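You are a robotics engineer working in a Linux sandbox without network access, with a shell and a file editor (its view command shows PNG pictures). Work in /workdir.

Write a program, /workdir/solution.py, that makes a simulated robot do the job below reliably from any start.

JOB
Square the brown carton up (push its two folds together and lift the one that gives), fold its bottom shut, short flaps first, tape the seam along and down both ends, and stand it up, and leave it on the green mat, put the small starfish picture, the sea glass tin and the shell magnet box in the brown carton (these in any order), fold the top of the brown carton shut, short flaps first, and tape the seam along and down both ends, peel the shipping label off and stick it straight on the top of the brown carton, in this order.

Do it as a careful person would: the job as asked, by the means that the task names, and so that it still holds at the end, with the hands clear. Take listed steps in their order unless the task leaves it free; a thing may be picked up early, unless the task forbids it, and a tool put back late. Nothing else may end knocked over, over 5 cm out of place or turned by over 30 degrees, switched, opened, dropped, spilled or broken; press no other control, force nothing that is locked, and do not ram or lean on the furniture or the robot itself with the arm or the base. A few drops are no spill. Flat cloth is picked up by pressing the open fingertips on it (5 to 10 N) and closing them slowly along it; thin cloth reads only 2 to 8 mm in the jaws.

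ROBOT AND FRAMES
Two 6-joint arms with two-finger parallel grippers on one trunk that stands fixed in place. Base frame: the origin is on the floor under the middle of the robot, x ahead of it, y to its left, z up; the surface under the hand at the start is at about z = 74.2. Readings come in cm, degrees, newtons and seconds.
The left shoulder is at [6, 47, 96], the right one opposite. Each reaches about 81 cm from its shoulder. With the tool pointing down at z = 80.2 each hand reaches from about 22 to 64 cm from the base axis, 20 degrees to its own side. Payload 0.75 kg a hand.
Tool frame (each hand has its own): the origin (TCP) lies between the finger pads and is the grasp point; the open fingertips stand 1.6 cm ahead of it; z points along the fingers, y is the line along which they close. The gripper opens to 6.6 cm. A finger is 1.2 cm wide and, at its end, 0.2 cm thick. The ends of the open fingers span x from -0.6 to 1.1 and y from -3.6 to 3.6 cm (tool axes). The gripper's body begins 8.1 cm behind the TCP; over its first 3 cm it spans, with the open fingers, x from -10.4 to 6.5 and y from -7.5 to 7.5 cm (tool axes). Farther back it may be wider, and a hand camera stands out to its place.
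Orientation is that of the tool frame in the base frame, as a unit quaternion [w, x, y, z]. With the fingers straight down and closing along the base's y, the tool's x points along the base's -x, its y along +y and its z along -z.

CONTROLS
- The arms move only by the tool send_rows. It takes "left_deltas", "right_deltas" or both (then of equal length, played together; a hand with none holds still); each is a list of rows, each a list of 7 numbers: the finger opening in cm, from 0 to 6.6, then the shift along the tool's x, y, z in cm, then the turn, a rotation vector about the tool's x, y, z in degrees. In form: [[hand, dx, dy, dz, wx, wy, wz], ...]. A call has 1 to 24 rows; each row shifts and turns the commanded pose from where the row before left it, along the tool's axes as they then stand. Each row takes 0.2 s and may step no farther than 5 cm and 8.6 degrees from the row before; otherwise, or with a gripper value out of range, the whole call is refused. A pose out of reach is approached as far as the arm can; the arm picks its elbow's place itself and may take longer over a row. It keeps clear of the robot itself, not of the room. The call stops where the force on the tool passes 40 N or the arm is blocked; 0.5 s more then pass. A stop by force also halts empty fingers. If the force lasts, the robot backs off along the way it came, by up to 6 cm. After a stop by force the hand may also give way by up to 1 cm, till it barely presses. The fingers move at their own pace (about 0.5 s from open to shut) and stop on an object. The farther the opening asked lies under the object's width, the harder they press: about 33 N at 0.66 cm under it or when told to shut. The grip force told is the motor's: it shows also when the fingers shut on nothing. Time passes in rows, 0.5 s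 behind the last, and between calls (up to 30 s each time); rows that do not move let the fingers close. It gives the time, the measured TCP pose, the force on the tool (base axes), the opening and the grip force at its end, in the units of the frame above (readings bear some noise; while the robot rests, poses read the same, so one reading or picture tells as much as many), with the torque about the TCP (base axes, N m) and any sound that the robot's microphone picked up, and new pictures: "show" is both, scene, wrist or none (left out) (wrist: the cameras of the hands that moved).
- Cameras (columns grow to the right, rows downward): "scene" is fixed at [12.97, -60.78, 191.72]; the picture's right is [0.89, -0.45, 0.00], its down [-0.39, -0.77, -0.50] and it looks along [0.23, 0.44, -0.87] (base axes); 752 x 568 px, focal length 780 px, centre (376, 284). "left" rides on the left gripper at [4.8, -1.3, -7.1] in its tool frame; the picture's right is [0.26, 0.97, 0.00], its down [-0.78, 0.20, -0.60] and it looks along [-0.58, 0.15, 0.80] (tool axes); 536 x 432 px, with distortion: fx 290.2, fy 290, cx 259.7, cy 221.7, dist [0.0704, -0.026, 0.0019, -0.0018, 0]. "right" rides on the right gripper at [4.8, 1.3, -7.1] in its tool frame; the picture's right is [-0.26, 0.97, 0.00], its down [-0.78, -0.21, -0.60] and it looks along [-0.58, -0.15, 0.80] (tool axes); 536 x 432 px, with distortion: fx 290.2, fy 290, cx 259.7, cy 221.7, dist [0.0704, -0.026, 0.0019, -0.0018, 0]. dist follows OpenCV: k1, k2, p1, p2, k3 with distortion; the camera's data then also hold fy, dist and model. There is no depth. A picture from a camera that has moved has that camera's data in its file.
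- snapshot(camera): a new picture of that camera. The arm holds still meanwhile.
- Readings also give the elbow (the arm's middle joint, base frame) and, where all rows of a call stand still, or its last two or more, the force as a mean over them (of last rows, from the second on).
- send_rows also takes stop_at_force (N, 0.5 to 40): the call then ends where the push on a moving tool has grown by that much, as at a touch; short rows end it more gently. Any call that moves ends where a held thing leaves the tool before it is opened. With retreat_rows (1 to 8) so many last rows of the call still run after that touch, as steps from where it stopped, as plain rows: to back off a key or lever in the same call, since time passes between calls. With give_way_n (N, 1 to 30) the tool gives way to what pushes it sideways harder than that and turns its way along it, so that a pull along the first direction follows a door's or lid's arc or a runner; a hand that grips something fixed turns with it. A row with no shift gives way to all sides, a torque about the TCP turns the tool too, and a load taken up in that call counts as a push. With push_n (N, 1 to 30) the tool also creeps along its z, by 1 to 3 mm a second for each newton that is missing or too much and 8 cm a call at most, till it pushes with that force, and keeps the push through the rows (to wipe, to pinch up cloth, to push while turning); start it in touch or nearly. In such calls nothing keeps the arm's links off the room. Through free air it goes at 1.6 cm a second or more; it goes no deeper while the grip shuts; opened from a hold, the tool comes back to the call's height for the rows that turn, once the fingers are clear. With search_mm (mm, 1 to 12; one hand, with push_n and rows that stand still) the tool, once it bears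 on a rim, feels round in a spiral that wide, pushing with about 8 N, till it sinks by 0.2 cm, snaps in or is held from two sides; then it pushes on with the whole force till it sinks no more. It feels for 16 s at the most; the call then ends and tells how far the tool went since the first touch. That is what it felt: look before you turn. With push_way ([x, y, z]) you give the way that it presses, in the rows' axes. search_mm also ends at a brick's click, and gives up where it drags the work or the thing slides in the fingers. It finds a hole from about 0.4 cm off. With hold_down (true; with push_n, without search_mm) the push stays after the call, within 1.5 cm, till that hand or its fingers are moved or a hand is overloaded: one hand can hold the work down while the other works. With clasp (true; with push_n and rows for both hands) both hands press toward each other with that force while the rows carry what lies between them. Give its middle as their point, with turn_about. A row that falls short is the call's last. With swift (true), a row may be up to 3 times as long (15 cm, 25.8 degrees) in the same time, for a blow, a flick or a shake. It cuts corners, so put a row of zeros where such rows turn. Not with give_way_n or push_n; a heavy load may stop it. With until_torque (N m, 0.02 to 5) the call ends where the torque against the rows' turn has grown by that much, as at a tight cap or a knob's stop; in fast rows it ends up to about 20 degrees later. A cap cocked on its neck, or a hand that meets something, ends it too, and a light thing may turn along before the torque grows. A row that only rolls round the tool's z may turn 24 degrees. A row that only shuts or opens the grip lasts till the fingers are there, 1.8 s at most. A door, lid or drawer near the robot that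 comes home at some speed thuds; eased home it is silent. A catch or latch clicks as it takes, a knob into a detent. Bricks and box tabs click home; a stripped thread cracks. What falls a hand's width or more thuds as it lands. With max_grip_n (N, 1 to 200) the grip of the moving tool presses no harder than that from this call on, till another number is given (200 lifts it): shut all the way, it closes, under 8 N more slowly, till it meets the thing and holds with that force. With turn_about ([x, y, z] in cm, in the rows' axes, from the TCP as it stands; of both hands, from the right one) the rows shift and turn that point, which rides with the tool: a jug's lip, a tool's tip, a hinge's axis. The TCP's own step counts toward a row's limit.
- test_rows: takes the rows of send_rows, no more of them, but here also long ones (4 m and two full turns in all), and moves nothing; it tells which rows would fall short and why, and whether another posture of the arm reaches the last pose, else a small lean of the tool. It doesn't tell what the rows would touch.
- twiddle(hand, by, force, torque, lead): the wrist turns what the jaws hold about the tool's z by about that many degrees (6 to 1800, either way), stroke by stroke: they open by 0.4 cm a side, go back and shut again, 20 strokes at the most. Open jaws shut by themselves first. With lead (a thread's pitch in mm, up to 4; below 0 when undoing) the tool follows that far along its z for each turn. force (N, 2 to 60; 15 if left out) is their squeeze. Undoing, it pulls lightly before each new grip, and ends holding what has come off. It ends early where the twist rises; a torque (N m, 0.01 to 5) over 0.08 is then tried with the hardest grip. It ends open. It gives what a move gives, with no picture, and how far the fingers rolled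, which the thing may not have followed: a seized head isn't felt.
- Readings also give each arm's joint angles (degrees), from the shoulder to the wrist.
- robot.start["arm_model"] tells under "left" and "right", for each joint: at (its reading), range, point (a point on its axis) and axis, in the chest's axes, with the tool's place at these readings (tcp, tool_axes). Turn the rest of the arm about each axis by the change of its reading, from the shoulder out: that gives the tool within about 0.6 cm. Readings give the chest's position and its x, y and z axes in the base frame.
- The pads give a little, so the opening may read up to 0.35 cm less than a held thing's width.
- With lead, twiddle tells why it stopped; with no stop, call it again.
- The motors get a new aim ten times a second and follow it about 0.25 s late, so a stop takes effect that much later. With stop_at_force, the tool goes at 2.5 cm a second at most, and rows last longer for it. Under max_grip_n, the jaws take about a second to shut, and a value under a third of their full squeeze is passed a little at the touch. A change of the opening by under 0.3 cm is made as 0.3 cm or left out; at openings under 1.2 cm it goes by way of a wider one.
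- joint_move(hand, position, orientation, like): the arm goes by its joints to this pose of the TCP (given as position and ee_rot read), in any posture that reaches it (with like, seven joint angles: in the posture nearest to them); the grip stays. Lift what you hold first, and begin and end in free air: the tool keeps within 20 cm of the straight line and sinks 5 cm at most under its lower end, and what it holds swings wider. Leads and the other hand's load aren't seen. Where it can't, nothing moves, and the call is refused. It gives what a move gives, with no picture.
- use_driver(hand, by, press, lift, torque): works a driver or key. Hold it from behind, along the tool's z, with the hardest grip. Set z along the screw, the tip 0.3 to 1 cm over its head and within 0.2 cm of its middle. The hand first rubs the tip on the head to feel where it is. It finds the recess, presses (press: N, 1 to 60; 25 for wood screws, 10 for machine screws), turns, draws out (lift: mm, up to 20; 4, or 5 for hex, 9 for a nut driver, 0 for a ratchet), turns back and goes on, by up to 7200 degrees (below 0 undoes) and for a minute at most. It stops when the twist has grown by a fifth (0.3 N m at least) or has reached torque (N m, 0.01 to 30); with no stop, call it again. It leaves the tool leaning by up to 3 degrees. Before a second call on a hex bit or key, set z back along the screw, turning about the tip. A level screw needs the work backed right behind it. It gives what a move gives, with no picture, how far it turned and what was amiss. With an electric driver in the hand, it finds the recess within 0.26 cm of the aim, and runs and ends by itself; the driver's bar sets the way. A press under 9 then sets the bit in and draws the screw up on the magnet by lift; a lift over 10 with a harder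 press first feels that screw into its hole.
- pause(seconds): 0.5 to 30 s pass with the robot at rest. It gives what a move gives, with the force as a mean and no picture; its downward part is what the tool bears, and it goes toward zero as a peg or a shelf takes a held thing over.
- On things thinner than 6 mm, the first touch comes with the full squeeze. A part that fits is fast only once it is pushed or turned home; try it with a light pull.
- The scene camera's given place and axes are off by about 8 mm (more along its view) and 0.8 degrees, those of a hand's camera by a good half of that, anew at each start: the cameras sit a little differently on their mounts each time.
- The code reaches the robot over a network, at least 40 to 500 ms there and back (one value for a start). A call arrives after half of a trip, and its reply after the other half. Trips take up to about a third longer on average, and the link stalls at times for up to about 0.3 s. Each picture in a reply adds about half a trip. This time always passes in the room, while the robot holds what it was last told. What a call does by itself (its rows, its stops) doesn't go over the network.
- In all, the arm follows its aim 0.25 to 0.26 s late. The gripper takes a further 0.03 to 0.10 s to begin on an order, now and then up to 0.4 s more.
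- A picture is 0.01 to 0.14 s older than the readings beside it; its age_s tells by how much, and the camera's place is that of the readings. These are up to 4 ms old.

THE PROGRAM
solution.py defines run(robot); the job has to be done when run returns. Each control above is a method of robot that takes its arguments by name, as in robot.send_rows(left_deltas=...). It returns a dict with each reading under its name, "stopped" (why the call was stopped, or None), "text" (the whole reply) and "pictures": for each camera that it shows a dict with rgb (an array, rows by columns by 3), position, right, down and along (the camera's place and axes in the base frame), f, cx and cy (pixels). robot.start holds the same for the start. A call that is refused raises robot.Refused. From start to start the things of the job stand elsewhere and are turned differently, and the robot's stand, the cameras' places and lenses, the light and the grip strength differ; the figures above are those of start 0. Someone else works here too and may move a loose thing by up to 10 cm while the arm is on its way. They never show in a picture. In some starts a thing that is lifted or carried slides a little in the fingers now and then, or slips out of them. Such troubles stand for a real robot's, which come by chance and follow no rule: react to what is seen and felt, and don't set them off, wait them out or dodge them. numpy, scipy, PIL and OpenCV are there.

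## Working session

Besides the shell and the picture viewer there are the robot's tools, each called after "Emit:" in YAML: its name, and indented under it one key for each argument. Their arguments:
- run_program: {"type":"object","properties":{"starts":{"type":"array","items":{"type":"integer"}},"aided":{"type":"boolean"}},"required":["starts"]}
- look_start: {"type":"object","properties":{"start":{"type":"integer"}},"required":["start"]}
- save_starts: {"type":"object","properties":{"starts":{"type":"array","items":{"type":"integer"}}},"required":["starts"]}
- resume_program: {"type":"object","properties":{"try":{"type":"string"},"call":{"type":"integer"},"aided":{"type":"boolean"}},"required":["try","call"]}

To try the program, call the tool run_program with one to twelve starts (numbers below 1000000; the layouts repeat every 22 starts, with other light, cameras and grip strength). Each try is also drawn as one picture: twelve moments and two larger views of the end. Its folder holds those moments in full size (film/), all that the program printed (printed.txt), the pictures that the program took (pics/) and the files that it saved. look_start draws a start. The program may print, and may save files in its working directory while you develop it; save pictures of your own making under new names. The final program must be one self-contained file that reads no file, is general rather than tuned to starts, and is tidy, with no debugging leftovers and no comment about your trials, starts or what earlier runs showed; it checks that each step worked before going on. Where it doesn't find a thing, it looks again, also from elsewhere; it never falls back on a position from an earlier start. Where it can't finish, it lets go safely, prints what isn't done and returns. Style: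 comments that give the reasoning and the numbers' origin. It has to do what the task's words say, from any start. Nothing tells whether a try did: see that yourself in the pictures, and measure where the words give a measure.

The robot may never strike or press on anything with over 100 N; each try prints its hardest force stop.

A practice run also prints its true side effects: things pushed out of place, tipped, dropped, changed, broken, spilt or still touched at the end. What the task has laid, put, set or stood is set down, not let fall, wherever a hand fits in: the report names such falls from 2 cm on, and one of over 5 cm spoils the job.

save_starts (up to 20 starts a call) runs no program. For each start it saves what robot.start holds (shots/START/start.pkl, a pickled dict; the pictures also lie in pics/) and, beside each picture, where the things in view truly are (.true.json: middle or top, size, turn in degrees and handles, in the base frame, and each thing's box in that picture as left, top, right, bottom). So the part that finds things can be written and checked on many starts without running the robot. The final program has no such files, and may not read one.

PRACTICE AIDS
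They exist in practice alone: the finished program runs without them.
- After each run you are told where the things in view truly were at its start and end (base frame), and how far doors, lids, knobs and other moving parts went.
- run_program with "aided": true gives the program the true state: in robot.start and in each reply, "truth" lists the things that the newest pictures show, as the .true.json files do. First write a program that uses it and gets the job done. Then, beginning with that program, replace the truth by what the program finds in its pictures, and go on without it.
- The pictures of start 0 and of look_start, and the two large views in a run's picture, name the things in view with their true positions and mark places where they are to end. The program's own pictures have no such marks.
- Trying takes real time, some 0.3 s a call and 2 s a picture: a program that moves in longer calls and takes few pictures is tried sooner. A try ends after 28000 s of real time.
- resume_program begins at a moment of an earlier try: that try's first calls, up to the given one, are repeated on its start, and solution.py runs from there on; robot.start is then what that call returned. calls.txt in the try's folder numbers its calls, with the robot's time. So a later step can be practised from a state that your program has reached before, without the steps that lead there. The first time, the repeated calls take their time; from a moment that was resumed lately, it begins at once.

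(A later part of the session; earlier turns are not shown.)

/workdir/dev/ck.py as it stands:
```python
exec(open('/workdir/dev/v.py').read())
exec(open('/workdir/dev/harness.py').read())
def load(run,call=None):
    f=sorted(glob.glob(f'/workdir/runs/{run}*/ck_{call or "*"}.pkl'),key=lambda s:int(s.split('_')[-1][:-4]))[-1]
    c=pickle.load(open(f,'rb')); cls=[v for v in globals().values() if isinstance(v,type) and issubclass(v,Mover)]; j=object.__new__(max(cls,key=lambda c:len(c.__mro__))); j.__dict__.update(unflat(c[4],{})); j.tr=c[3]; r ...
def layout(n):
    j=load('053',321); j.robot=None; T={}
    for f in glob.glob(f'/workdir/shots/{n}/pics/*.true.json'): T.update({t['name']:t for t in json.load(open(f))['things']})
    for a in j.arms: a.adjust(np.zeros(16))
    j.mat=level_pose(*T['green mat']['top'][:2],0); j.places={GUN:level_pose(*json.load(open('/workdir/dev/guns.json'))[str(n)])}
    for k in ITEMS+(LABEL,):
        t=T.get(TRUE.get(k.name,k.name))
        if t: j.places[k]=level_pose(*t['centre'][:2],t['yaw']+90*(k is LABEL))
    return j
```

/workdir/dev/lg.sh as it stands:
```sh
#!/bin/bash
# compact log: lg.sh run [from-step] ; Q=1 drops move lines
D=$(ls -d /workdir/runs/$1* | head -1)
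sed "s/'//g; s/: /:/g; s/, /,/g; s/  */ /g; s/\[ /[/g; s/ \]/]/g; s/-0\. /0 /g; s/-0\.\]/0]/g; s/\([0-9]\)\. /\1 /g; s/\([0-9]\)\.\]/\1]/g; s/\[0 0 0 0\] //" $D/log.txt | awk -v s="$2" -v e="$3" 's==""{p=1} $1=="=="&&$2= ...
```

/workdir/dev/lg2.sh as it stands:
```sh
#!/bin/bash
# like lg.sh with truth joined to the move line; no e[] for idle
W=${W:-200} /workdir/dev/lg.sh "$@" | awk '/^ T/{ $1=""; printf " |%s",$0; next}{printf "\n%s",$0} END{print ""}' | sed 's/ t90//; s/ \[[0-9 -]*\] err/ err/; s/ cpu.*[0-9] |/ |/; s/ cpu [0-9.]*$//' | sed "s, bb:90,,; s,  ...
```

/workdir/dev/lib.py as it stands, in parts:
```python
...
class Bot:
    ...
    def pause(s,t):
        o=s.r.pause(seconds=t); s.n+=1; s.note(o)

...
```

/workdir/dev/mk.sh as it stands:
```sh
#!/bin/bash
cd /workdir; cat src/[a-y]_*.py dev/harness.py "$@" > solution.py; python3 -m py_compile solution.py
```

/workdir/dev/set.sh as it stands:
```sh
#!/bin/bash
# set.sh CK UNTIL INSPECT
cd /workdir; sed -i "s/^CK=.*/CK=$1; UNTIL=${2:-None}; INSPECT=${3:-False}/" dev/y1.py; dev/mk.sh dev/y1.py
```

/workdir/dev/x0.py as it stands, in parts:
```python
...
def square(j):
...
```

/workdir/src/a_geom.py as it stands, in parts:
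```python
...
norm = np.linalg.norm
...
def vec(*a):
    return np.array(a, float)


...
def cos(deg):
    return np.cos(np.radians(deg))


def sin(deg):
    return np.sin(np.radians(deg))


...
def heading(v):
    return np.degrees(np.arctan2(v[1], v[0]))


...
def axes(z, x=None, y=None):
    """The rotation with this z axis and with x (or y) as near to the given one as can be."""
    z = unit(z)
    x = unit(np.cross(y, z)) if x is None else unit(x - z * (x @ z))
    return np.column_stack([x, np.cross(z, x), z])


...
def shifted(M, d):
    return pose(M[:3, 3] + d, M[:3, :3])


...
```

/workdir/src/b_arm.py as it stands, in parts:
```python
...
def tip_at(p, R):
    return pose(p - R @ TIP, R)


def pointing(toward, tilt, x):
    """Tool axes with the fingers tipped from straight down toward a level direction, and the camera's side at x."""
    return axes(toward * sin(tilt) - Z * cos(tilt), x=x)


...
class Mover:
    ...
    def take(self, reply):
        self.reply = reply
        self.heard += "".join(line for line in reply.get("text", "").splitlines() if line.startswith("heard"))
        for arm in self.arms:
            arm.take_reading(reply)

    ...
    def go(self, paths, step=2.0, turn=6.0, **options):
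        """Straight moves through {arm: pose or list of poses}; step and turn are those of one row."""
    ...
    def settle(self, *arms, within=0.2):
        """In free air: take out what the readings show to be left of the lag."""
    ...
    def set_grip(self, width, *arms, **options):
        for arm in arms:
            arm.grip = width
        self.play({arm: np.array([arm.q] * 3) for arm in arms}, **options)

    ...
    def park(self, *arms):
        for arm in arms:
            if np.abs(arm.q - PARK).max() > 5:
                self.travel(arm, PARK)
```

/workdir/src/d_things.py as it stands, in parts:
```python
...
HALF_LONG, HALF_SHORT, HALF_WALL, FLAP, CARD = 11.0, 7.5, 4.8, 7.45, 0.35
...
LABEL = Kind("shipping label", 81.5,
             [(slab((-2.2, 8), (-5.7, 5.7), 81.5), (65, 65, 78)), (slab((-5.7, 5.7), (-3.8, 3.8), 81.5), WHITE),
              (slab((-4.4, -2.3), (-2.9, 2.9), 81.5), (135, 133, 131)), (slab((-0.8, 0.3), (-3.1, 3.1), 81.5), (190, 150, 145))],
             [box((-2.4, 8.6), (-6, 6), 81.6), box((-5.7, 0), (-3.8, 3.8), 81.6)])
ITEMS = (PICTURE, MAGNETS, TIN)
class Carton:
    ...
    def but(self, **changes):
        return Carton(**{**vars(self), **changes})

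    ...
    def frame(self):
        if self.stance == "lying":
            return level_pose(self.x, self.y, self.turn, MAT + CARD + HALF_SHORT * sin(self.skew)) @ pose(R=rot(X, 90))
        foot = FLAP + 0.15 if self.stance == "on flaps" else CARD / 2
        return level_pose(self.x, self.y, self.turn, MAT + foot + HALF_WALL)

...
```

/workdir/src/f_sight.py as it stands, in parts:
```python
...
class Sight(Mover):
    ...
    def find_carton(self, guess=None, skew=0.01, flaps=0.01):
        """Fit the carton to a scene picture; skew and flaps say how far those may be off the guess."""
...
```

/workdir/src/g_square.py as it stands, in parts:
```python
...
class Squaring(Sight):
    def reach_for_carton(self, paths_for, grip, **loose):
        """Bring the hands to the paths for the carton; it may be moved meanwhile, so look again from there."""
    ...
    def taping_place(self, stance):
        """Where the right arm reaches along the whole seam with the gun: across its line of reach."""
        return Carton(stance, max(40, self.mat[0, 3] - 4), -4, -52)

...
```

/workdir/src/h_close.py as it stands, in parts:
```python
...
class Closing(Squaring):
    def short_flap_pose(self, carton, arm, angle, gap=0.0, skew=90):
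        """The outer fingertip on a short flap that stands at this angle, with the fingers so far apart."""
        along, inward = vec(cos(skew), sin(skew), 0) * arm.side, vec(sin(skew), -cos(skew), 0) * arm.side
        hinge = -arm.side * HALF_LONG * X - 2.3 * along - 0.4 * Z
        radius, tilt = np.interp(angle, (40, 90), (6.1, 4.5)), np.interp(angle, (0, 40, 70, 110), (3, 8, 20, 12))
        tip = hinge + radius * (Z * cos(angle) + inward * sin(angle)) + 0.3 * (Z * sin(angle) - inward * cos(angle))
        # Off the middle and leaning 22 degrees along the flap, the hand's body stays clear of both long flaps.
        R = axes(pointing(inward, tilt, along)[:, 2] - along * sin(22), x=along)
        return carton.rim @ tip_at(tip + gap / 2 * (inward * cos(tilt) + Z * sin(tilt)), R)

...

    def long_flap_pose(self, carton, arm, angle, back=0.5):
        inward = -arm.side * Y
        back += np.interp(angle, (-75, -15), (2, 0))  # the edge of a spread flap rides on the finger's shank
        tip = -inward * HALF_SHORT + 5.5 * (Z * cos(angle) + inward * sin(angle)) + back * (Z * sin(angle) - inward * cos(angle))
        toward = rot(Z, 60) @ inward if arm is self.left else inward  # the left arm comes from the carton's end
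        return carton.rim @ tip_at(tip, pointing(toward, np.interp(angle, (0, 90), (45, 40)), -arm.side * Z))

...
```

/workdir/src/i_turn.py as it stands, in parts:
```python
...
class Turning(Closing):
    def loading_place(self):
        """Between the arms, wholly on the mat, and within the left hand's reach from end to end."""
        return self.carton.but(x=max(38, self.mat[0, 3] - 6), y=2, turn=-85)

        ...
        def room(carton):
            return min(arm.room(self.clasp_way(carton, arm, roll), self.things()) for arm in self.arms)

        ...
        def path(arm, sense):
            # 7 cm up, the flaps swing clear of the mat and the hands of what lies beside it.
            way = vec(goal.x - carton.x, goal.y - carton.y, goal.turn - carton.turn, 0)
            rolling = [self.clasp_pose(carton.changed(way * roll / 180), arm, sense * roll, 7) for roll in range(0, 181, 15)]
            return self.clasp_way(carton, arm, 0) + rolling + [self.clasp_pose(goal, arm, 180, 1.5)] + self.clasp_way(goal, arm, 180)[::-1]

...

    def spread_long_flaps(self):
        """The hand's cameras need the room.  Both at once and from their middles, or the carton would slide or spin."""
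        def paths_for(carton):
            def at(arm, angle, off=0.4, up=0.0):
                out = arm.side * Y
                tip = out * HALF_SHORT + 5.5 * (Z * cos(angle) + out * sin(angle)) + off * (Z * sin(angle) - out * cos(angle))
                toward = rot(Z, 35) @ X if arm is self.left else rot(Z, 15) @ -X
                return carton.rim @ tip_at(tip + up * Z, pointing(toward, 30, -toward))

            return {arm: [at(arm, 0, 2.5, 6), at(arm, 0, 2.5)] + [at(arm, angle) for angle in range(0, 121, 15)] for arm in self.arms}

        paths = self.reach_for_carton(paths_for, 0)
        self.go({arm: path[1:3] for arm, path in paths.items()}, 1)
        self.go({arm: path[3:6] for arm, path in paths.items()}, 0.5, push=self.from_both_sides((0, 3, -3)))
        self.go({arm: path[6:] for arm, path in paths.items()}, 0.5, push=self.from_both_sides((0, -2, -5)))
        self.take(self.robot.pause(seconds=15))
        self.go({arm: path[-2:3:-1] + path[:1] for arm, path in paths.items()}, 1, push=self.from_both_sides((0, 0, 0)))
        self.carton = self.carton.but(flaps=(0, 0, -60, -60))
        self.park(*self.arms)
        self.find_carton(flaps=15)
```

Emit:
resume_program:
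  try: "053_start15"
  call: 321
  aided: true

```text
start 15: the program ran to its end; ended at 846 s after 63 calls; force stops 0; side effects: none; picture: runs/060_start15/film.png
truly, at the start (base frame, cm): brown carton middle [44.1, -5.3, 74.4], turned -108.0 degrees; green mat top [47.8, -6.5, 74.2], turned -90.0 degrees; small starfish picture middle [44.9, 22.7, 75.6], turned -11.0 degrees; brown carton inside top [40.1, -4.0, 82.0], turned -108.0 degrees; sea glass tin middle [34.0, 24.7, 75.8], turned -68.0 degrees; shell magnet box middle [43.9, 32.1, 75.6], turned 165.0 degrees; shipping label middle [58.0, 25.9, 81.5], turned -56.0 degrees; brown carton front bottom flap middle [35.9, -2.6, 74.4], turned to 0.0 degrees (shut 90.0, open 0.0); brown carton left bottom flap middle [37.3, 0.6, 75.0], turned to 0.0 degrees (shut 90.0, open 0.0); brown carton back bottom flap middle [31.3, -16.9, 75.3], turned to 0.0 degrees (shut 90.0, open 0.0); brown carton left wall middle [45.2, -1.9, 75.0], turned to 2.0 degrees (shut 90.0, open 0.0); brown carton back wall middle [39.5, -19.5, 75.3], turned to 178.0 degrees (shut 90.0, open 0.0); brown carton front top flap middle [52.3, -7.9, 74.4], turned to 0.0 degrees (shut 90.0, open 0.0); brown carton left top flap middle [53.0, -4.4, 75.0], turned to 0.0 degrees (shut 90.0, open 0.0); brown carton back top flap middle [47.7, -22.2, 75.3], turned to 0.0 degrees (shut 90.0, open 0.0); label feeder middle [60.1, 27.3, 77.7], turned -56.0 degrees
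truly, at the end (base frame, cm): brown carton middle [49.2, -1.7, 79.2], turned -75.0 degrees; small starfish picture middle [44.9, 22.7, 75.6], turned -11.0 degrees; sea glass tin middle [34.0, 24.7, 75.8], turned -68.0 degrees; shell magnet box middle [43.9, 32.1, 75.6], turned 165.0 degrees; shipping label middle [58.0, 25.9, 81.5], turned -56.0 degrees; brown carton back top flap middle [34.4, -5.8, 87.8], turned to 0.2 degrees (shut 90.0, open 0.0); brown carton front top flap middle [49.2, -1.7, 87.8], turned to 0.1 degrees (shut 90.0, open 0.0); brown carton right top flap middle [44.6, -14.6, 87.4], turned to -0.0 degrees (shut 90.0, open 0.0); brown carton left top flap middle [39.0, 7.1, 87.4], turned to 0.0 degrees (shut 90.0, open 0.0); brown carton back wall middle [34.4, -5.8, 79.2], turned to 90.8 degrees (shut 90.0, open 0.0); brown carton right wall middle [44.6, -14.6, 79.2], turned to 89.2 degrees (shut 90.0, open 0.0); brown carton left wall middle [39.0, 7.1, 79.2], turned to 89.2 degrees (shut 90.0, open 0.0); brown carton back bottom flap middle [38.1, -4.8, 74.4], turned to 90.1 degrees (shut 90.0, open 0.0); brown carton front bottom flap middle [45.5, -2.7, 74.4], turned to 90.2 degrees (shut 90.0, open 0.0); brown carton right bottom flap middle [43.6, -10.9, 74.8], turned to 89.9 degrees (shut 90.0, open 0.0); brown carton left bottom flap middle [40.0, 3.4, 74.8], turned to 89.9 degrees (shut 90.0, open 0.0)
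truly, parts that move: brown carton front bottom flap turns from 90 (shut) to 0 (open) degrees: 0 at the start, 0 to 90.2 on the way, 90.2 at the end; brown carton left bottom flap turns from 90 (shut) to 0 (open) degrees: 0 at the start, 0 to 90 on the way, 89.9 at the end; brown carton back bottom flap turns from 90 (shut) to 0 (open) degrees: 0 at the start, 0 to 90.3 on the way, 90.1 at the end; brown carton left wall turns from 90 (shut) to 0 (open) degrees: 2 at the start, 2 to 89.2 on the way, 89.2 at the end; brown carton back wall turns from 90 (shut) to 0 (open) degrees: 178 at the start, 90.8 to 178 on the way, 90.8 at the end; brown carton front top flap turns from 90 (shut) to 0 (open) degrees: 0 at the start, -0.3 to 6 on the way, 0.1 at the end; brown carton left top flap turns from 90 (shut) to 0 (open) degrees: 0 at the start, 0 to 0 on the way, 0 at the end; brown carton back top flap turns from 90 (shut) to 0 (open) degrees: 0 at the start, -0.5 to 1.2 on the way, 0.2 at the end
```

```bash
cd /workdir; dev/lg2.sh 060 | tail -60
```

```text
resumed /workdir/runs/053_start15/ck_321.pkl turn 15.9
== turn call 321 t 715
 carton [44.2 -4.0] turn -47.4 skew 90 err [0.2 -0.3] turn 0.6 skew 1 agree 0.98 misfit 918 | C[38.3,-8.7,86.6] y-48
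331 l[43 4.2 98.2] e[0.2 0 0.4] F[1 -1 -1] g0 r[45.4 -12.1 97.5] e[-0.2 0.1 -0.2] F[-1 -1 -1] g0
332 l[43 4.3 92.3] e[0.2 0.1 0.6] F[1 -1 2] g0 r[45.3 -12.2 91.9] e[-0.4 -0.1 0.2] F[0 1 2] g0
333 l[42.9 4.3 91.8] e[0.2 0.1 0.1] F[0 0 6] g0 r[45.3 -12.2 91.8] e[-0.3 0 0] F[3 2 12] g0
334 l[43.8 -0.5 91.8] e[0 0.1 0] F[-3 4 4] g0 r[35.7 -15.9 91.7] e[-0.3 -0.5 0] F[5 3 4] g0 | ft:6 C[32.4,-9.3,86.6] y-80
335 l[43.9 -0.7 92.5] e[0.2 0 -0.1] F[0 0 -2] g0 r[35.6 -15.7 92.5] e[-0.4 -0.3 0] F[0 0 -2] g0 | ft:2 C[32.5,-9.3,86.6] y-81
336 l[44 -0.5 97.8] e[0.3 0.1 0.1] F[0 0 -2] g0 r[35.8 -15.5 97.6] e[-0.2 -0.2 -0.1] F[0 0 -3] g0
 carton [40.2 -8.8] turn -81.1 skew 90 err [0.2 -0.6] turn -0.1 skew 1 agree 0.99 misfit 661 | ft:2 C[32.5,-9.3,86.6] y-81
 carton [40.3 -8.6] turn -81.6 skew 90 err [0.2 -0.4] turn -0.6 skew 1 agree 0.98 misfit 983
350 l[39.8 5.3 96.4] e[-0.1 0 -0.6] F[-2 1 0] g6.6 r[40.7 -22.6 97.1] e[0 0 0.1] F[4 0 0] g6.6
351 l[39.8 4.8 85.5] e[-0.2 0 -0.5] F[-3 1 1] g6.6 r[40.7 -22.1 86.2] e[0.1 0 0.2] F[-3 0 2] g6.6
353 l[40.3 2.9 85.1] e[0 0.1 0.1] F[-2 5 2] g6.6 r[40.4 -20.2 85.2] e[0.1 -0.1 0.2] F[-3 -3 2] g6.6 | C[32.5,-9.5,86.6] y-81
354 l[40.5 2.9 85.1] e[0.3 0.1 0.1] F[-5 20 3] g6.5 r[40.5 -20.1 85.2] e[0.2 -0.1 0.2] F[-1 -18 5] g6.6 | C[32.7,-9.5,86.6] y-81
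355 l[39.8 4.1 90.7] e[0.3 -0.1 0.1] F[-1 12 1] g6.5 r[42.2 -18.5 93.5] e[0.2 -0.1 0.1] F[0 -14 1] g6.6 | C[38.3,-7.5,99.6] y-80 t150
356 l[37.7 5.5 90.7] e[0.1 -0.3 -0.3] F[-1 11 -4] g6.6 r[45.6 -16 93] e[0.1 -0.3 0] F[1 -14 -1] g6.6 | C[48.5,-3.4,95.5] y-78 t127
357 l[37.4 6.4 82.2] e[0 -0.1 -0.1] F[-6 15 1] g6.6 r[46.6 -14.7 82.5] e[0.3 -0.2 0.2] F[1 -14 1] g6.6 | C[49.5,-1.9,80.9] y-76
358 l[37.4 6.4 80.7] e[0.1 -0.1 0] F[-6 16 2] g6.6 r[46.6 -14.6 80.9] e[0.3 -0.1 0.2] F[1 -15 2] g6.6 | C[49.5,-1.9,79.4] y-76
359 l[36.9 8.3 81.5] e[0.1 -0.2 -0.3] F[2 -2 -3] g6.6 r[46.8 -16.4 81.6] e[-0.1 0.1 -0.1] F[3 1 -2] g6.6 | C[49.2,-1.7,79.2] y-75
360 l[36.6 8.9 92.5] e[0 0 -0.3] F[1 0 -2] g6.6 r[46.8 -17.1 92.5] e[-0.2 -0.1 -0.3] F[0 0 -1] g6.6
 carton [41.8 -4.2] turn -75.5 skew 90 err [-0.1 -0.4] turn -0.5 skew 1 agree 0.98 misfit 1562 | C[49.2,-1.7,79.2] y-75
== spread call 368 t 817
372 !! right hand out of reach,approached as far as the arm can:row 6 (row 6:the arm would meet the other arm; short by 1.0 cm and 2.0 degrees)
373 !! right hand out of reach,approached as far as the arm can:row 1 (row 1:the arm would meet the other arm; short by 2.9 cm and 5.0 degrees)
 carton [41.7 -4.1] turn -75.4 skew 90 err [-0.2 -0.3] turn -0.4 skew 1 agree 0.98 misfit 675 | C[49.2,-1.7,79.2] y-75
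380 l[46.8 -2.9 95.4] e[0.2 -0.1 -0.1] F[1 0 6] g0 r[36.7 -5.4 94.9] e[-0.2 -0.1 -0.5] F[0 -8 -6] g0
381 !! left hand out of reach,approached as far as the arm can:row 1 (row 1:the arm would meet the other arm; short by 0.5 cm and 0.0 degrees)
381 !! right hand out of reach,approached as far as the arm can:row 1 (row 1:the arm would meet the other arm; short by 1.3 cm and 1.0 degrees)
381 l[46.8 -2.9 94.8] e[-1.8 -0.6 5.4] F[2 1 8] g0 r[36.7 -5.4 94.5] e[1.9 0.5 5] F[1 -6 -5] g0
 File "solution.py",line 410,in go
 self.play(tracks,**options)
 File "solution.py",line 398,in play
 raise Shortfall("a pose was out of reach")
<run_path>.Shortfall:a pose was out of reach
```

View /workdir/runs/060_start15/film.png

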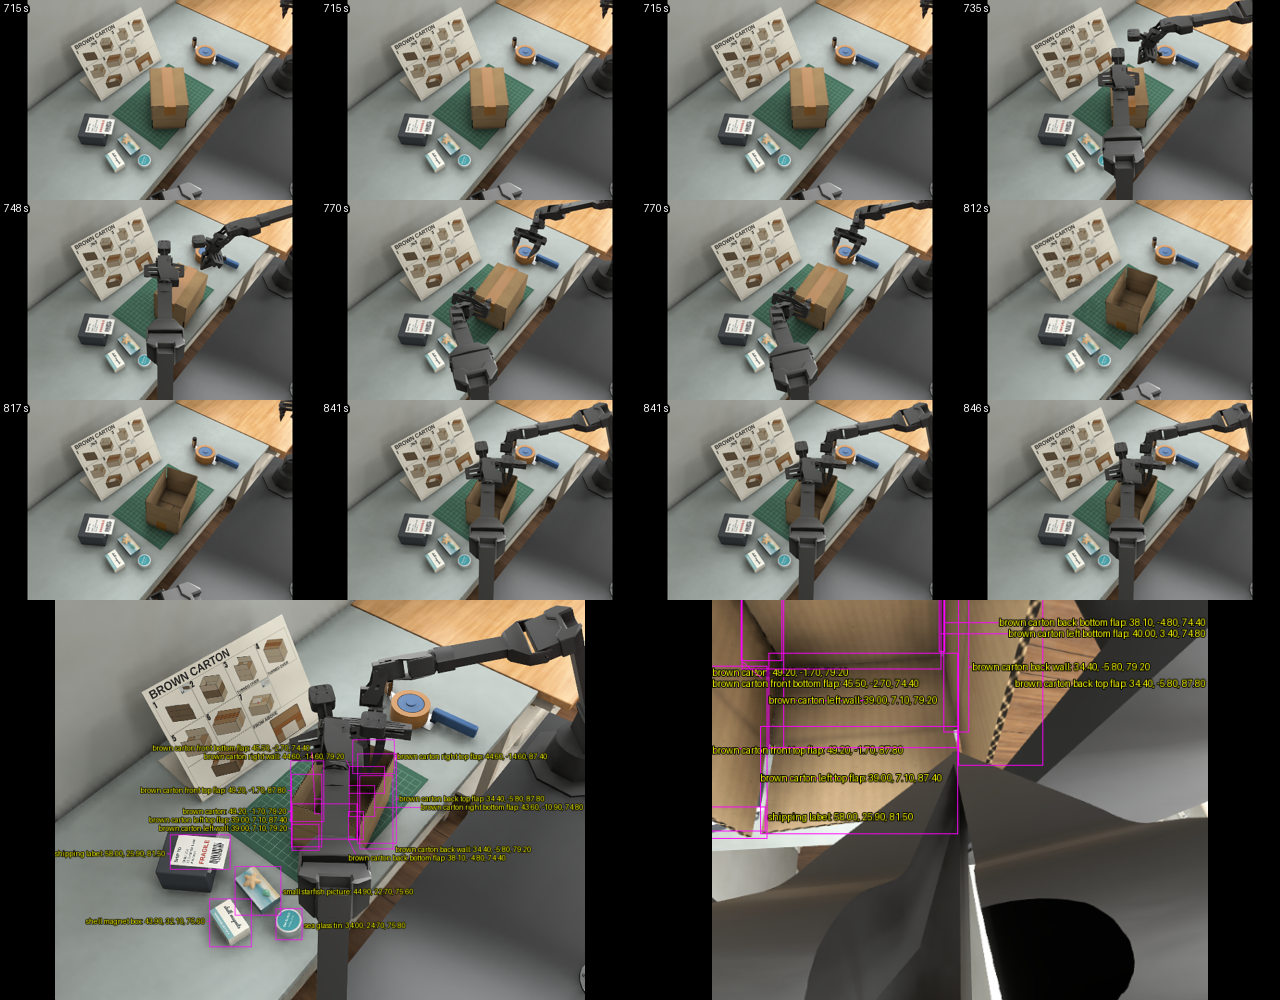

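```bash
cd /workdir; cat dev/ed.py
python3 - <<'E'
exec(open('/workdir/dev/ed.py').read())
s=open('src/h_close.py').read()
a=s.index("    def short_flap_pose("); b=s.index("    def long_flap_pose(")
new='''    def bending_pose(self, carton, hinge, along, way, angle, gap):
        """One fingertip on a flap that is bent this way by this angle, with the other so far before it."""
        radius, tilt = np.interp(angle, (40, 90), (6.1, 4.5)), np.interp(angle, (0, 40, 70, 110), (3, 8, 20, 12))
        tip = hinge - 0.4 * Z + radius * (Z * cos(angle) + way * sin(angle)) + 0.3 * (Z * sin(angle) - way * cos(angle))
        # Leaning 22 degrees along the crease, the hand's body stays clear of the other flaps.
        R = axes(pointing(way, tilt, along)[:, 2] - along * sin(22), x=along)
        return carton.rim @ tip_at(tip + gap / 2 * (way * cos(tilt) + Z * sin(tilt)), R)

    def short_flap_pose(self, carton, arm, angle, gap=0.0):
        along = vec(cos(carton.skew), sin(carton.skew), 0) * arm.side
        return self.bending_pose(carton, -arm.side * HALF_LONG * X - 2.3 * along, along, np.cross(along, Z), angle, gap)

    def from_both_sides(self, force):
        """A force of the left hand, in the carton's axes, and its mirror image for the right hand."""
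        return {arm: self.carton.frame[:3, :3] @ (vec(arm.side, arm.side, 1) * force) for arm in self.arms}

    def pinch_and_bend(self, pose_for, way, goal):
        """Pinch two opposite flaps, pull the carton square and to the goal by them, and bend them to 75 degrees."""
        def paths_for(carton):
            states = [(0, CARD), (11, 0.7), (22, 1), (32, 1.4), (42, 1.7), (46, 3.2), (60, 3.2), (75, 3.2)]
            pinch = {arm: pose_for(carton, arm, 0, CARD) for arm in self.arms}
            return {arm: [shifted(pinch[arm], 4.5 * Z), pinch[arm]] + [pose_for(goal, arm, *state) for state in states]
                    for arm in self.arms}

        paths = self.reach_for_carton(paths_for, 4.5)
        self.go({arm: path[1] for arm, path in paths.items()}, 1)
        self.settle(*self.arms)
        self.set_grip(0, *self.arms, max_grip_n=8)
        self.go({arm: path[2] for arm, path in paths.items()}, 1, 2)
        self.carton = goal
        # The hands stay upright, so the fingers have to part as the flaps lean over between them.
        for grip, part, ahead, down in ((0, np.s_[3:5], 3, 1), (1.4, np.s_[5:7], 4, 2), (3.2, np.s_[7:], 1, 5)):
            self.left.grip = self.right.grip = grip
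            self.go({arm: path[part] for arm, path in paths.items()}, 0.6, push=self.from_both_sides(way * ahead - Z * down))

    def crease(self, pose_for, way, most):
        """Bend two flaps on from about 75 degrees and let them go: they spring back by about 55 degrees."""
        def bend(angles, step, force):
            self.go({arm: [pose_for(self.carton, arm, angle) for angle in angles] for arm in self.arms}, step,
                    push=self.from_both_sides(force))

        self.left.grip = self.right.grip = 0
        bend((85, 95), 0.6, -5 * Z)
        bend(np.linspace(95, most, 4)[1:], 0.5, 6.5 * (way * cos(most) - Z * sin(most)))
        self.settle(*self.arms, within=0.3)
        self.take(self.robot.pause(seconds=15))  # a crease gives way slowly
        bend(np.linspace(most, most - 100, 6)[1:], 1, 0 * Z)
        self.go({arm: shifted(arm.aim, 6 * Z) for arm in self.arms})

    def fold_short_flaps(self):
        """The long flaps would jam on short ones that do not rest near 90.  Folded in, these also keep the carton square."""
        def paths_for(carton):
            angles = np.linspace(min(*carton.flaps[:2], 60) - 20, 80, 8)
            paths = {arm: [self.short_flap_pose(carton, arm, angle) for angle in angles] for arm in self.arms}
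            return {arm: [shifted(path[0], 4.5 * Z)] + path for arm, path in paths.items()}

        if max(self.carton.flaps[:2]) < 30:
            self.pinch_and_bend(self.short_flap_pose, X, self.taping_place(self.carton.stance).but(flaps=self.carton.flaps))
        else:
            self.go({arm: path[1:] for arm, path in self.reach_for_carton(paths_for, 0).items()}, 0.7)
        self.crease(self.short_flap_pose, X, 140)
        self.carton = self.carton.but(flaps=(85, 85, *self.carton.flaps[2:]))

'''
open('src/h_close.py','w').write(s[:a]+new+s[b:])
s=open('src/i_turn.py').read()
a=s.index("    def spread_long_flaps(")
new='''    def spread_long_flaps(self):
        """The hand's cameras need the room.  Both at once and by their middles, or the carton would slide or spin."""
        def pose_for(carton, arm, angle, gap=0.0):
            return self.bending_pose(carton, arm.side * vec(-1, HALF_SHORT, 0), -arm.side * X, arm.side * Y, angle, gap)

        self.pinch_and_bend(pose_for, Y, self.loading_place())
        self.crease(pose_for, Y, 110)
        self.carton = self.carton.but(flaps=(0, 0, -55, -55))
        self.park(*self.arms)
        self.find_carton(flaps=15)


'''
open('src/i_turn.py','w').write(s[:a]+new)
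E
cat > tmp/t1.py <<'E'
exec(open('/workdir/dev/ck.py').read())
for n in range(20):
    j=layout(n); L=j.left
    print(n,'mat',j.mat[:2,3],*['%s %s %.0f d%.0f'%(k.name[-6:],j.places[k][:2,3],heading(j.places[k][:,0]),norm(j.places[k][:2,3]-L.shoulder[:2])) for k in ITEMS+(LABEL,) if k in j.places],sep=' | ')
E
cat dev/v.py | head -5; timeout 100 python3 tmp/t1.py
```

```text
def edit(f,*pairs):
    s=open(f).read()
    for a,b in pairs:
        assert s.count(a)==1,(f,a,s.count(a)); s=s.replace(a,b)
    open(f,'w').write(s)
import sys,json,pickle,glob,time,os
os.chdir('/workdir')
for f in sorted(glob.glob('src/[a-y]_*.py')): exec(compile(open(f).read(),f,'exec'))
np.set_printoptions(precision=2, suppress=True, linewidth=200)
def pic(f):
0 | mat | [42.8 -1.5] | icture [30.9 25.2] -174 d33 | et box [35.5 41.8] -58 d30 | ss tin [45.2 34.5] -127 d41 |  label [62.9 25.7] 23 d61
1 | mat | [42.8 -1.5] | icture [38.2 24.7] 41 d39 | et box [48.2 39.5] 144 d43 | ss tin [32.6 38. ] 125 d28 |  label [64.7 28. ] -7 d62
2 | mat | [42.8 -1.5] | icture [28.4 34.5] 99 d26 | et box [41.6 31.8] -44 d39 | ss tin [62.3 43.6] 47 d56 |  label [58.6 28.8] -5 d56
3 | mat | [42.8 -1.5] | icture [28.  27.9] 35 d29 | et box [47.4 26.9] 166 d46 | ss tin [40.2 39.9] -37 d35 |  label [67.1 25.9] -15 d65
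4 | mat | [42.8 -1.5] | icture [35.3 29.3] 162 d34 | et box [38.1 39.6] -152 d33 |  label [51.8 29.3] 11 d49
5 | mat | [42.8 -1.5] | icture [40.9 28.7] 2 d39 | et box [45.3 38.6] -61 d40 | ss tin [27.8 43.6] -18 d22 |  label [58.1 28.3] -11 d55
6 | mat | [42.8 -1.5] | icture [34.2 30.6] -16 d33 | et box [52.8 41.6] -60 d47 | ss tin [32.  41.7] 108 d27 |  label [60.  28.3] -27 d57
7 | mat | [47.8 -6.5] | icture [34.  24.7] -88 d36 | et box [43.6 24.9] -105 d44 | ss tin [33.1 36.7] 51 d29 |  label [67.3 18.4] 16 d68
8 | mat | [42.8 -1.5] | icture [38.7 35.8] 94 d35 | et box [54.1 34.1] 95 d50 | ss tin [28.2 27.5] 57 d30 |  label [66.  25.1] 16 d64
9 | mat | [37.8 -1.5] | icture [23.9 28.3] 3 d26 | et box [52.8 42.5] 115 d47 | ss tin [33.1 40.5] 101 d28 |  label [48.2 29.4] -1 d46
10 | mat | [47.8 -6.5] | icture [47.  25.7] -17 d46 | et box [38.4 36.3] 125 d34 | ss tin [65.1 40.3] 73 d59 |  label [60.  26.4] -7 d58
11 | mat | [47.8 -6.5] | icture [49.4 43. ] -138 d44 | et box [51.3 27.5] -33 d49 | ss tin [40.4 26.8] -147 d40 |  label [62.7 25.6] 22 d61
12 | mat | [47.8 -6.5] | icture [50.7 25.1] -150 d50 | et box [48.9 42.4] -93 d43 | ss tin [33.8 22.3] -131 d37 |  label [66.1 23.4] 2 d65
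13 | mat | [37.8 -1.5] | icture [36.7 28.8] 48 d36 | et box [37.8 42.9] 3 d32 | ss tin [24.5 46.6] 160 d19 |  label [54.4 30.7] -7 d51
14 | mat | [42.8 -1.5] | icture [26.  40.8] 90 d21 | et box [58.7 40.2] -13 d53 | ss tin [29.5 30. ] -157 d29 |  label [58.2 28.5] -5 d55
15 | mat | [47.8 -6.5] | icture [44.9 22.7] -11 d46 | et box [43.9 32.1] 165 d41 | ss tin [34.  24.7] -68 d36 |  label [58.  25.9] 34 d56
16 | mat | [47.8 -6.5] | icture [46.1 23.8] -167 d46 | et box [45.3 34.6] -84 d41 | ss tin [30.5 36.9] -88 d27 |  label [58.3 25.9] 4 d56
17 | mat | [47.8 -6.5] | icture [65.2 37. ] -107 d60 | et box [50.1 37.3] 76 d45 | ss tin [31.9 31.3] -121 d30 |  label [69.1 20.8] -6 d68
18 | mat | [42.8 -1.5] | icture [39.5 33.1] -62 d36 | et box [28.1 31.2] 142 d27 | ss tin [40.5 45.2] 135 d35 |  label [56.5 29.3] -23 d54
19 | mat | [42.8 -1.5] | icture [43.  29.3] -148 d41 | et box [29.5 25.5] 100 d32 | ss tin [34.6 41.6] 145 d29 |  label [58.1 30.9] 9 d55
```

```bash
cd /workdir; dev/set.sh "'060'" "'fold2'"; tail -1 solution.py
```

```text
CK='060'; UNTIL='fold2'; INSPECT=False
```

Emit:
resume_program:
  try: "060_start15"
  call: 368
  aided: true

```text
start 15: the program ran to its end; ended at 902 s after 32 calls; force stops 0; side effects: none; picture: runs/061_start15/film.png
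truly, at the start (base frame, cm): brown carton middle [44.1, -5.3, 74.4], turned -108.0 degrees; green mat top [47.8, -6.5, 74.2], turned -90.0 degrees; small starfish picture middle [44.9, 22.7, 75.6], turned -11.0 degrees; brown carton inside top [40.1, -4.0, 82.0], turned -108.0 degrees; sea glass tin middle [34.0, 24.7, 75.8], turned -68.0 degrees; shell magnet box middle [43.9, 32.1, 75.6], turned 165.0 degrees; shipping label middle [58.0, 25.9, 81.5], turned -56.0 degrees; brown carton front bottom flap middle [35.9, -2.6, 74.4], turned to 0.0 degrees (shut 90.0, open 0.0); brown carton left bottom flap middle [37.3, 0.6, 75.0], turned to 0.0 degrees (shut 90.0, open 0.0); brown carton back bottom flap middle [31.3, -16.9, 75.3], turned to 0.0 degrees (shut 90.0, open 0.0); brown carton left wall middle [45.2, -1.9, 75.0], turned to 2.0 degrees (shut 90.0, open 0.0); brown carton back wall middle [39.5, -19.5, 75.3], turned to 178.0 degrees (shut 90.0, open 0.0); brown carton front top flap middle [52.3, -7.9, 74.4], turned to 0.0 degrees (shut 90.0, open 0.0); brown carton left top flap middle [53.0, -4.4, 75.0], turned to 0.0 degrees (shut 90.0, open 0.0); brown carton back top flap middle [47.7, -22.2, 75.3], turned to 0.0 degrees (shut 90.0, open 0.0); label feeder middle [60.1, 27.3, 77.7], turned -56.0 degrees
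truly, at the end (base frame, cm): brown carton middle [49.4, 2.6, 79.2], turned -84.0 degrees; green mat top [47.8, -6.5, 74.2], turned -90.0 degrees; small starfish picture middle [44.9, 22.7, 75.6], turned -11.0 degrees; brown carton inside top [41.8, 1.7, 75.0], turned -84.0 degrees; sea glass tin middle [34.0, 24.7, 75.8], turned -68.0 degrees; shell magnet box middle [43.9, 32.1, 75.6], turned 165.0 degrees; shipping label middle [58.0, 25.9, 81.5], turned -56.0 degrees; blue tape gun middle [45.9, -45.6, 76.9], turned 3.0 degrees
truly, parts that move: brown carton front bottom flap turns from 90 (shut) to 0 (open) degrees: 0 at the start, 0 to 90.2 on the way, 90 at the end; brown carton left bottom flap turns from 90 (shut) to 0 (open) degrees: 0 at the start, 0 to 90 on the way, 89.7 at the end; brown carton back bottom flap turns from 90 (shut) to 0 (open) degrees: 0 at the start, 0 to 90.3 on the way, 90 at the end; brown carton left wall turns from 90 (shut) to 0 (open) degrees: 2 at the start, 2 to 89.2 on the way, 89.1 at the end; brown carton back wall turns from 90 (shut) to 0 (open) degrees: 178 at the start, 90.8 to 178 on the way, 90.9 at the end; brown carton front top flap turns from 90 (shut) to 0 (open) degrees: 0 at the start, -120.7 to 6 on the way, -67.1 at the end; brown carton left top flap turns from 90 (shut) to 0 (open) degrees: 0 at the start, 0 to 0 on the way, 0 at the end; brown carton back top flap turns from 90 (shut) to 0 (open) degrees: 0 at the start, -125.9 to 2.6 on the way, -75.6 at the end
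```

```bash
cd /workdir; dev/lg2.sh 061 | tail -60; ls runs | tail -2; head -3 runs/061*/calls.txt; tail -3 runs/061*/calls.txt
```

```text
resumed /workdir/runs/060_start15/ck_368.pkl spread 0.3
== spread call 368 t 817
 carton [41.8 -4.2] turn -75.6 skew 90 err [-0.1 -0.5] turn -0.6 skew 1 agree 0.98 misfit 816 | C[49.2,-1.7,79.2] y-75
378 l[48.7 -1.2 94.2] e[0 0.2 0.1] F[-3 3 -1] g4.5 r[34.8 -7.2 94.3] e[-0.1 -0.1 0.1] F[3 3 -1] g4.5
379 l[48.6 -1.3 89.4] e[0 0.2 -0.3] F[6 -6 0] g4.5 r[34.8 -7.2 89.9] e[-0.1 -0.2 0.2] F[0 1 2] g4.5
383 l[48.7 -1.4 89.8] e[0 0 0.2] F[-2 4 1] g0.29 r[34.8 -6.8 89.7] e[0 0.3 0.1] F[-2 -2 0] g0.31 | bt:3 ft:3 C[49.1,-1.7,79.2] y-75
384 l[49 3.4 89.8] e[-0.1 -0.3 0.1] F[5 -5 3] g0.29 r[34.6 0.3 89.8] e[0 -0.1 0.1] F[-4 -4 0] g0.31 | bt:2 ft:3 C[49.3,3.0,79.2] y-85
385 l[50.8 3 89.7] e[-1 -0.8 0.3] F[-12 2 5] g0.63 r[32.9 0 89.6] e[0.9 -0.1 0.2] F[10 3 0] g0.7 | bt:-12 ft:-11 C[49.5,2.5,79.2] y-86
386 l[53.2 3.3 88.8] e[-0.6 -0.7 0.4] F[-12 3 6] g1.6 r[30.4 0.1 88.9] e[0.6 0.2 0.5] F[9 6 2] g1.6 | bt:-34 ft:-36 C[49.3,2.6,79.2] y-86
387 l[55.4 3.8 86.2] e[0 -0.4 0.6] F[5 -6 7] g3.1 r[27.8 0 86] e[-0.5 0.2 0.3] F[-3 -3 7] g3.1 | bt:-76 ft:-74 C[49.2,2.6,79.2] y-86
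388 l[53.9 4 83.5] e[0.2 0 0] F[0 1 6] g0 r[29.7 0.2 83.7] e[-0.3 0.3 0.3] F[0 2 6] g0.05 | bt:-98 ft:-102 C[49.2,2.8,79.2] y-85
389 l[53.4 4 82] e[-0.2 0 -0.3] F[-2 2 4] g0 r[29.9 0.3 82.6] e[-0.2 0.3 0.3] F[0 4 4] g0.05 | bt:-114 ft:-121 C[49.2,2.8,79.2] y-85
393 l[50.2 3.7 89.7] e[0.2 -0.1 0] F[5 -5 0] g0 r[34.1 -0.2 89.1] e[0.3 -0.5 -0.5] F[-3 -4 0] g0 | bt:-76 ft:-67 C[49.4,2.6,79.2] y-84
394 l[50.2 3.7 96] e[0.2 0 0.3] F[-4 5 -2] g0 r[34.3 -0.2 94.6] e[0.5 -0.5 -1.1] F[1 0 -2] g0
 carton [41.9 1.3] turn -83.0 skew 90 err [0.1 -0.4] turn 1.0 skew 1 agree 0.98 misfit 1672 | C[49.4,2.6,79.2] y-84
== fold2 call 400 t 901
060_start15
061_start15
1 1.0 s joint_move
2 2.0 s joint_move
3 6.7 s send_rows
398 900.2 s send_rows
399 901.4 s pause
400 901.7 s snapshot
```

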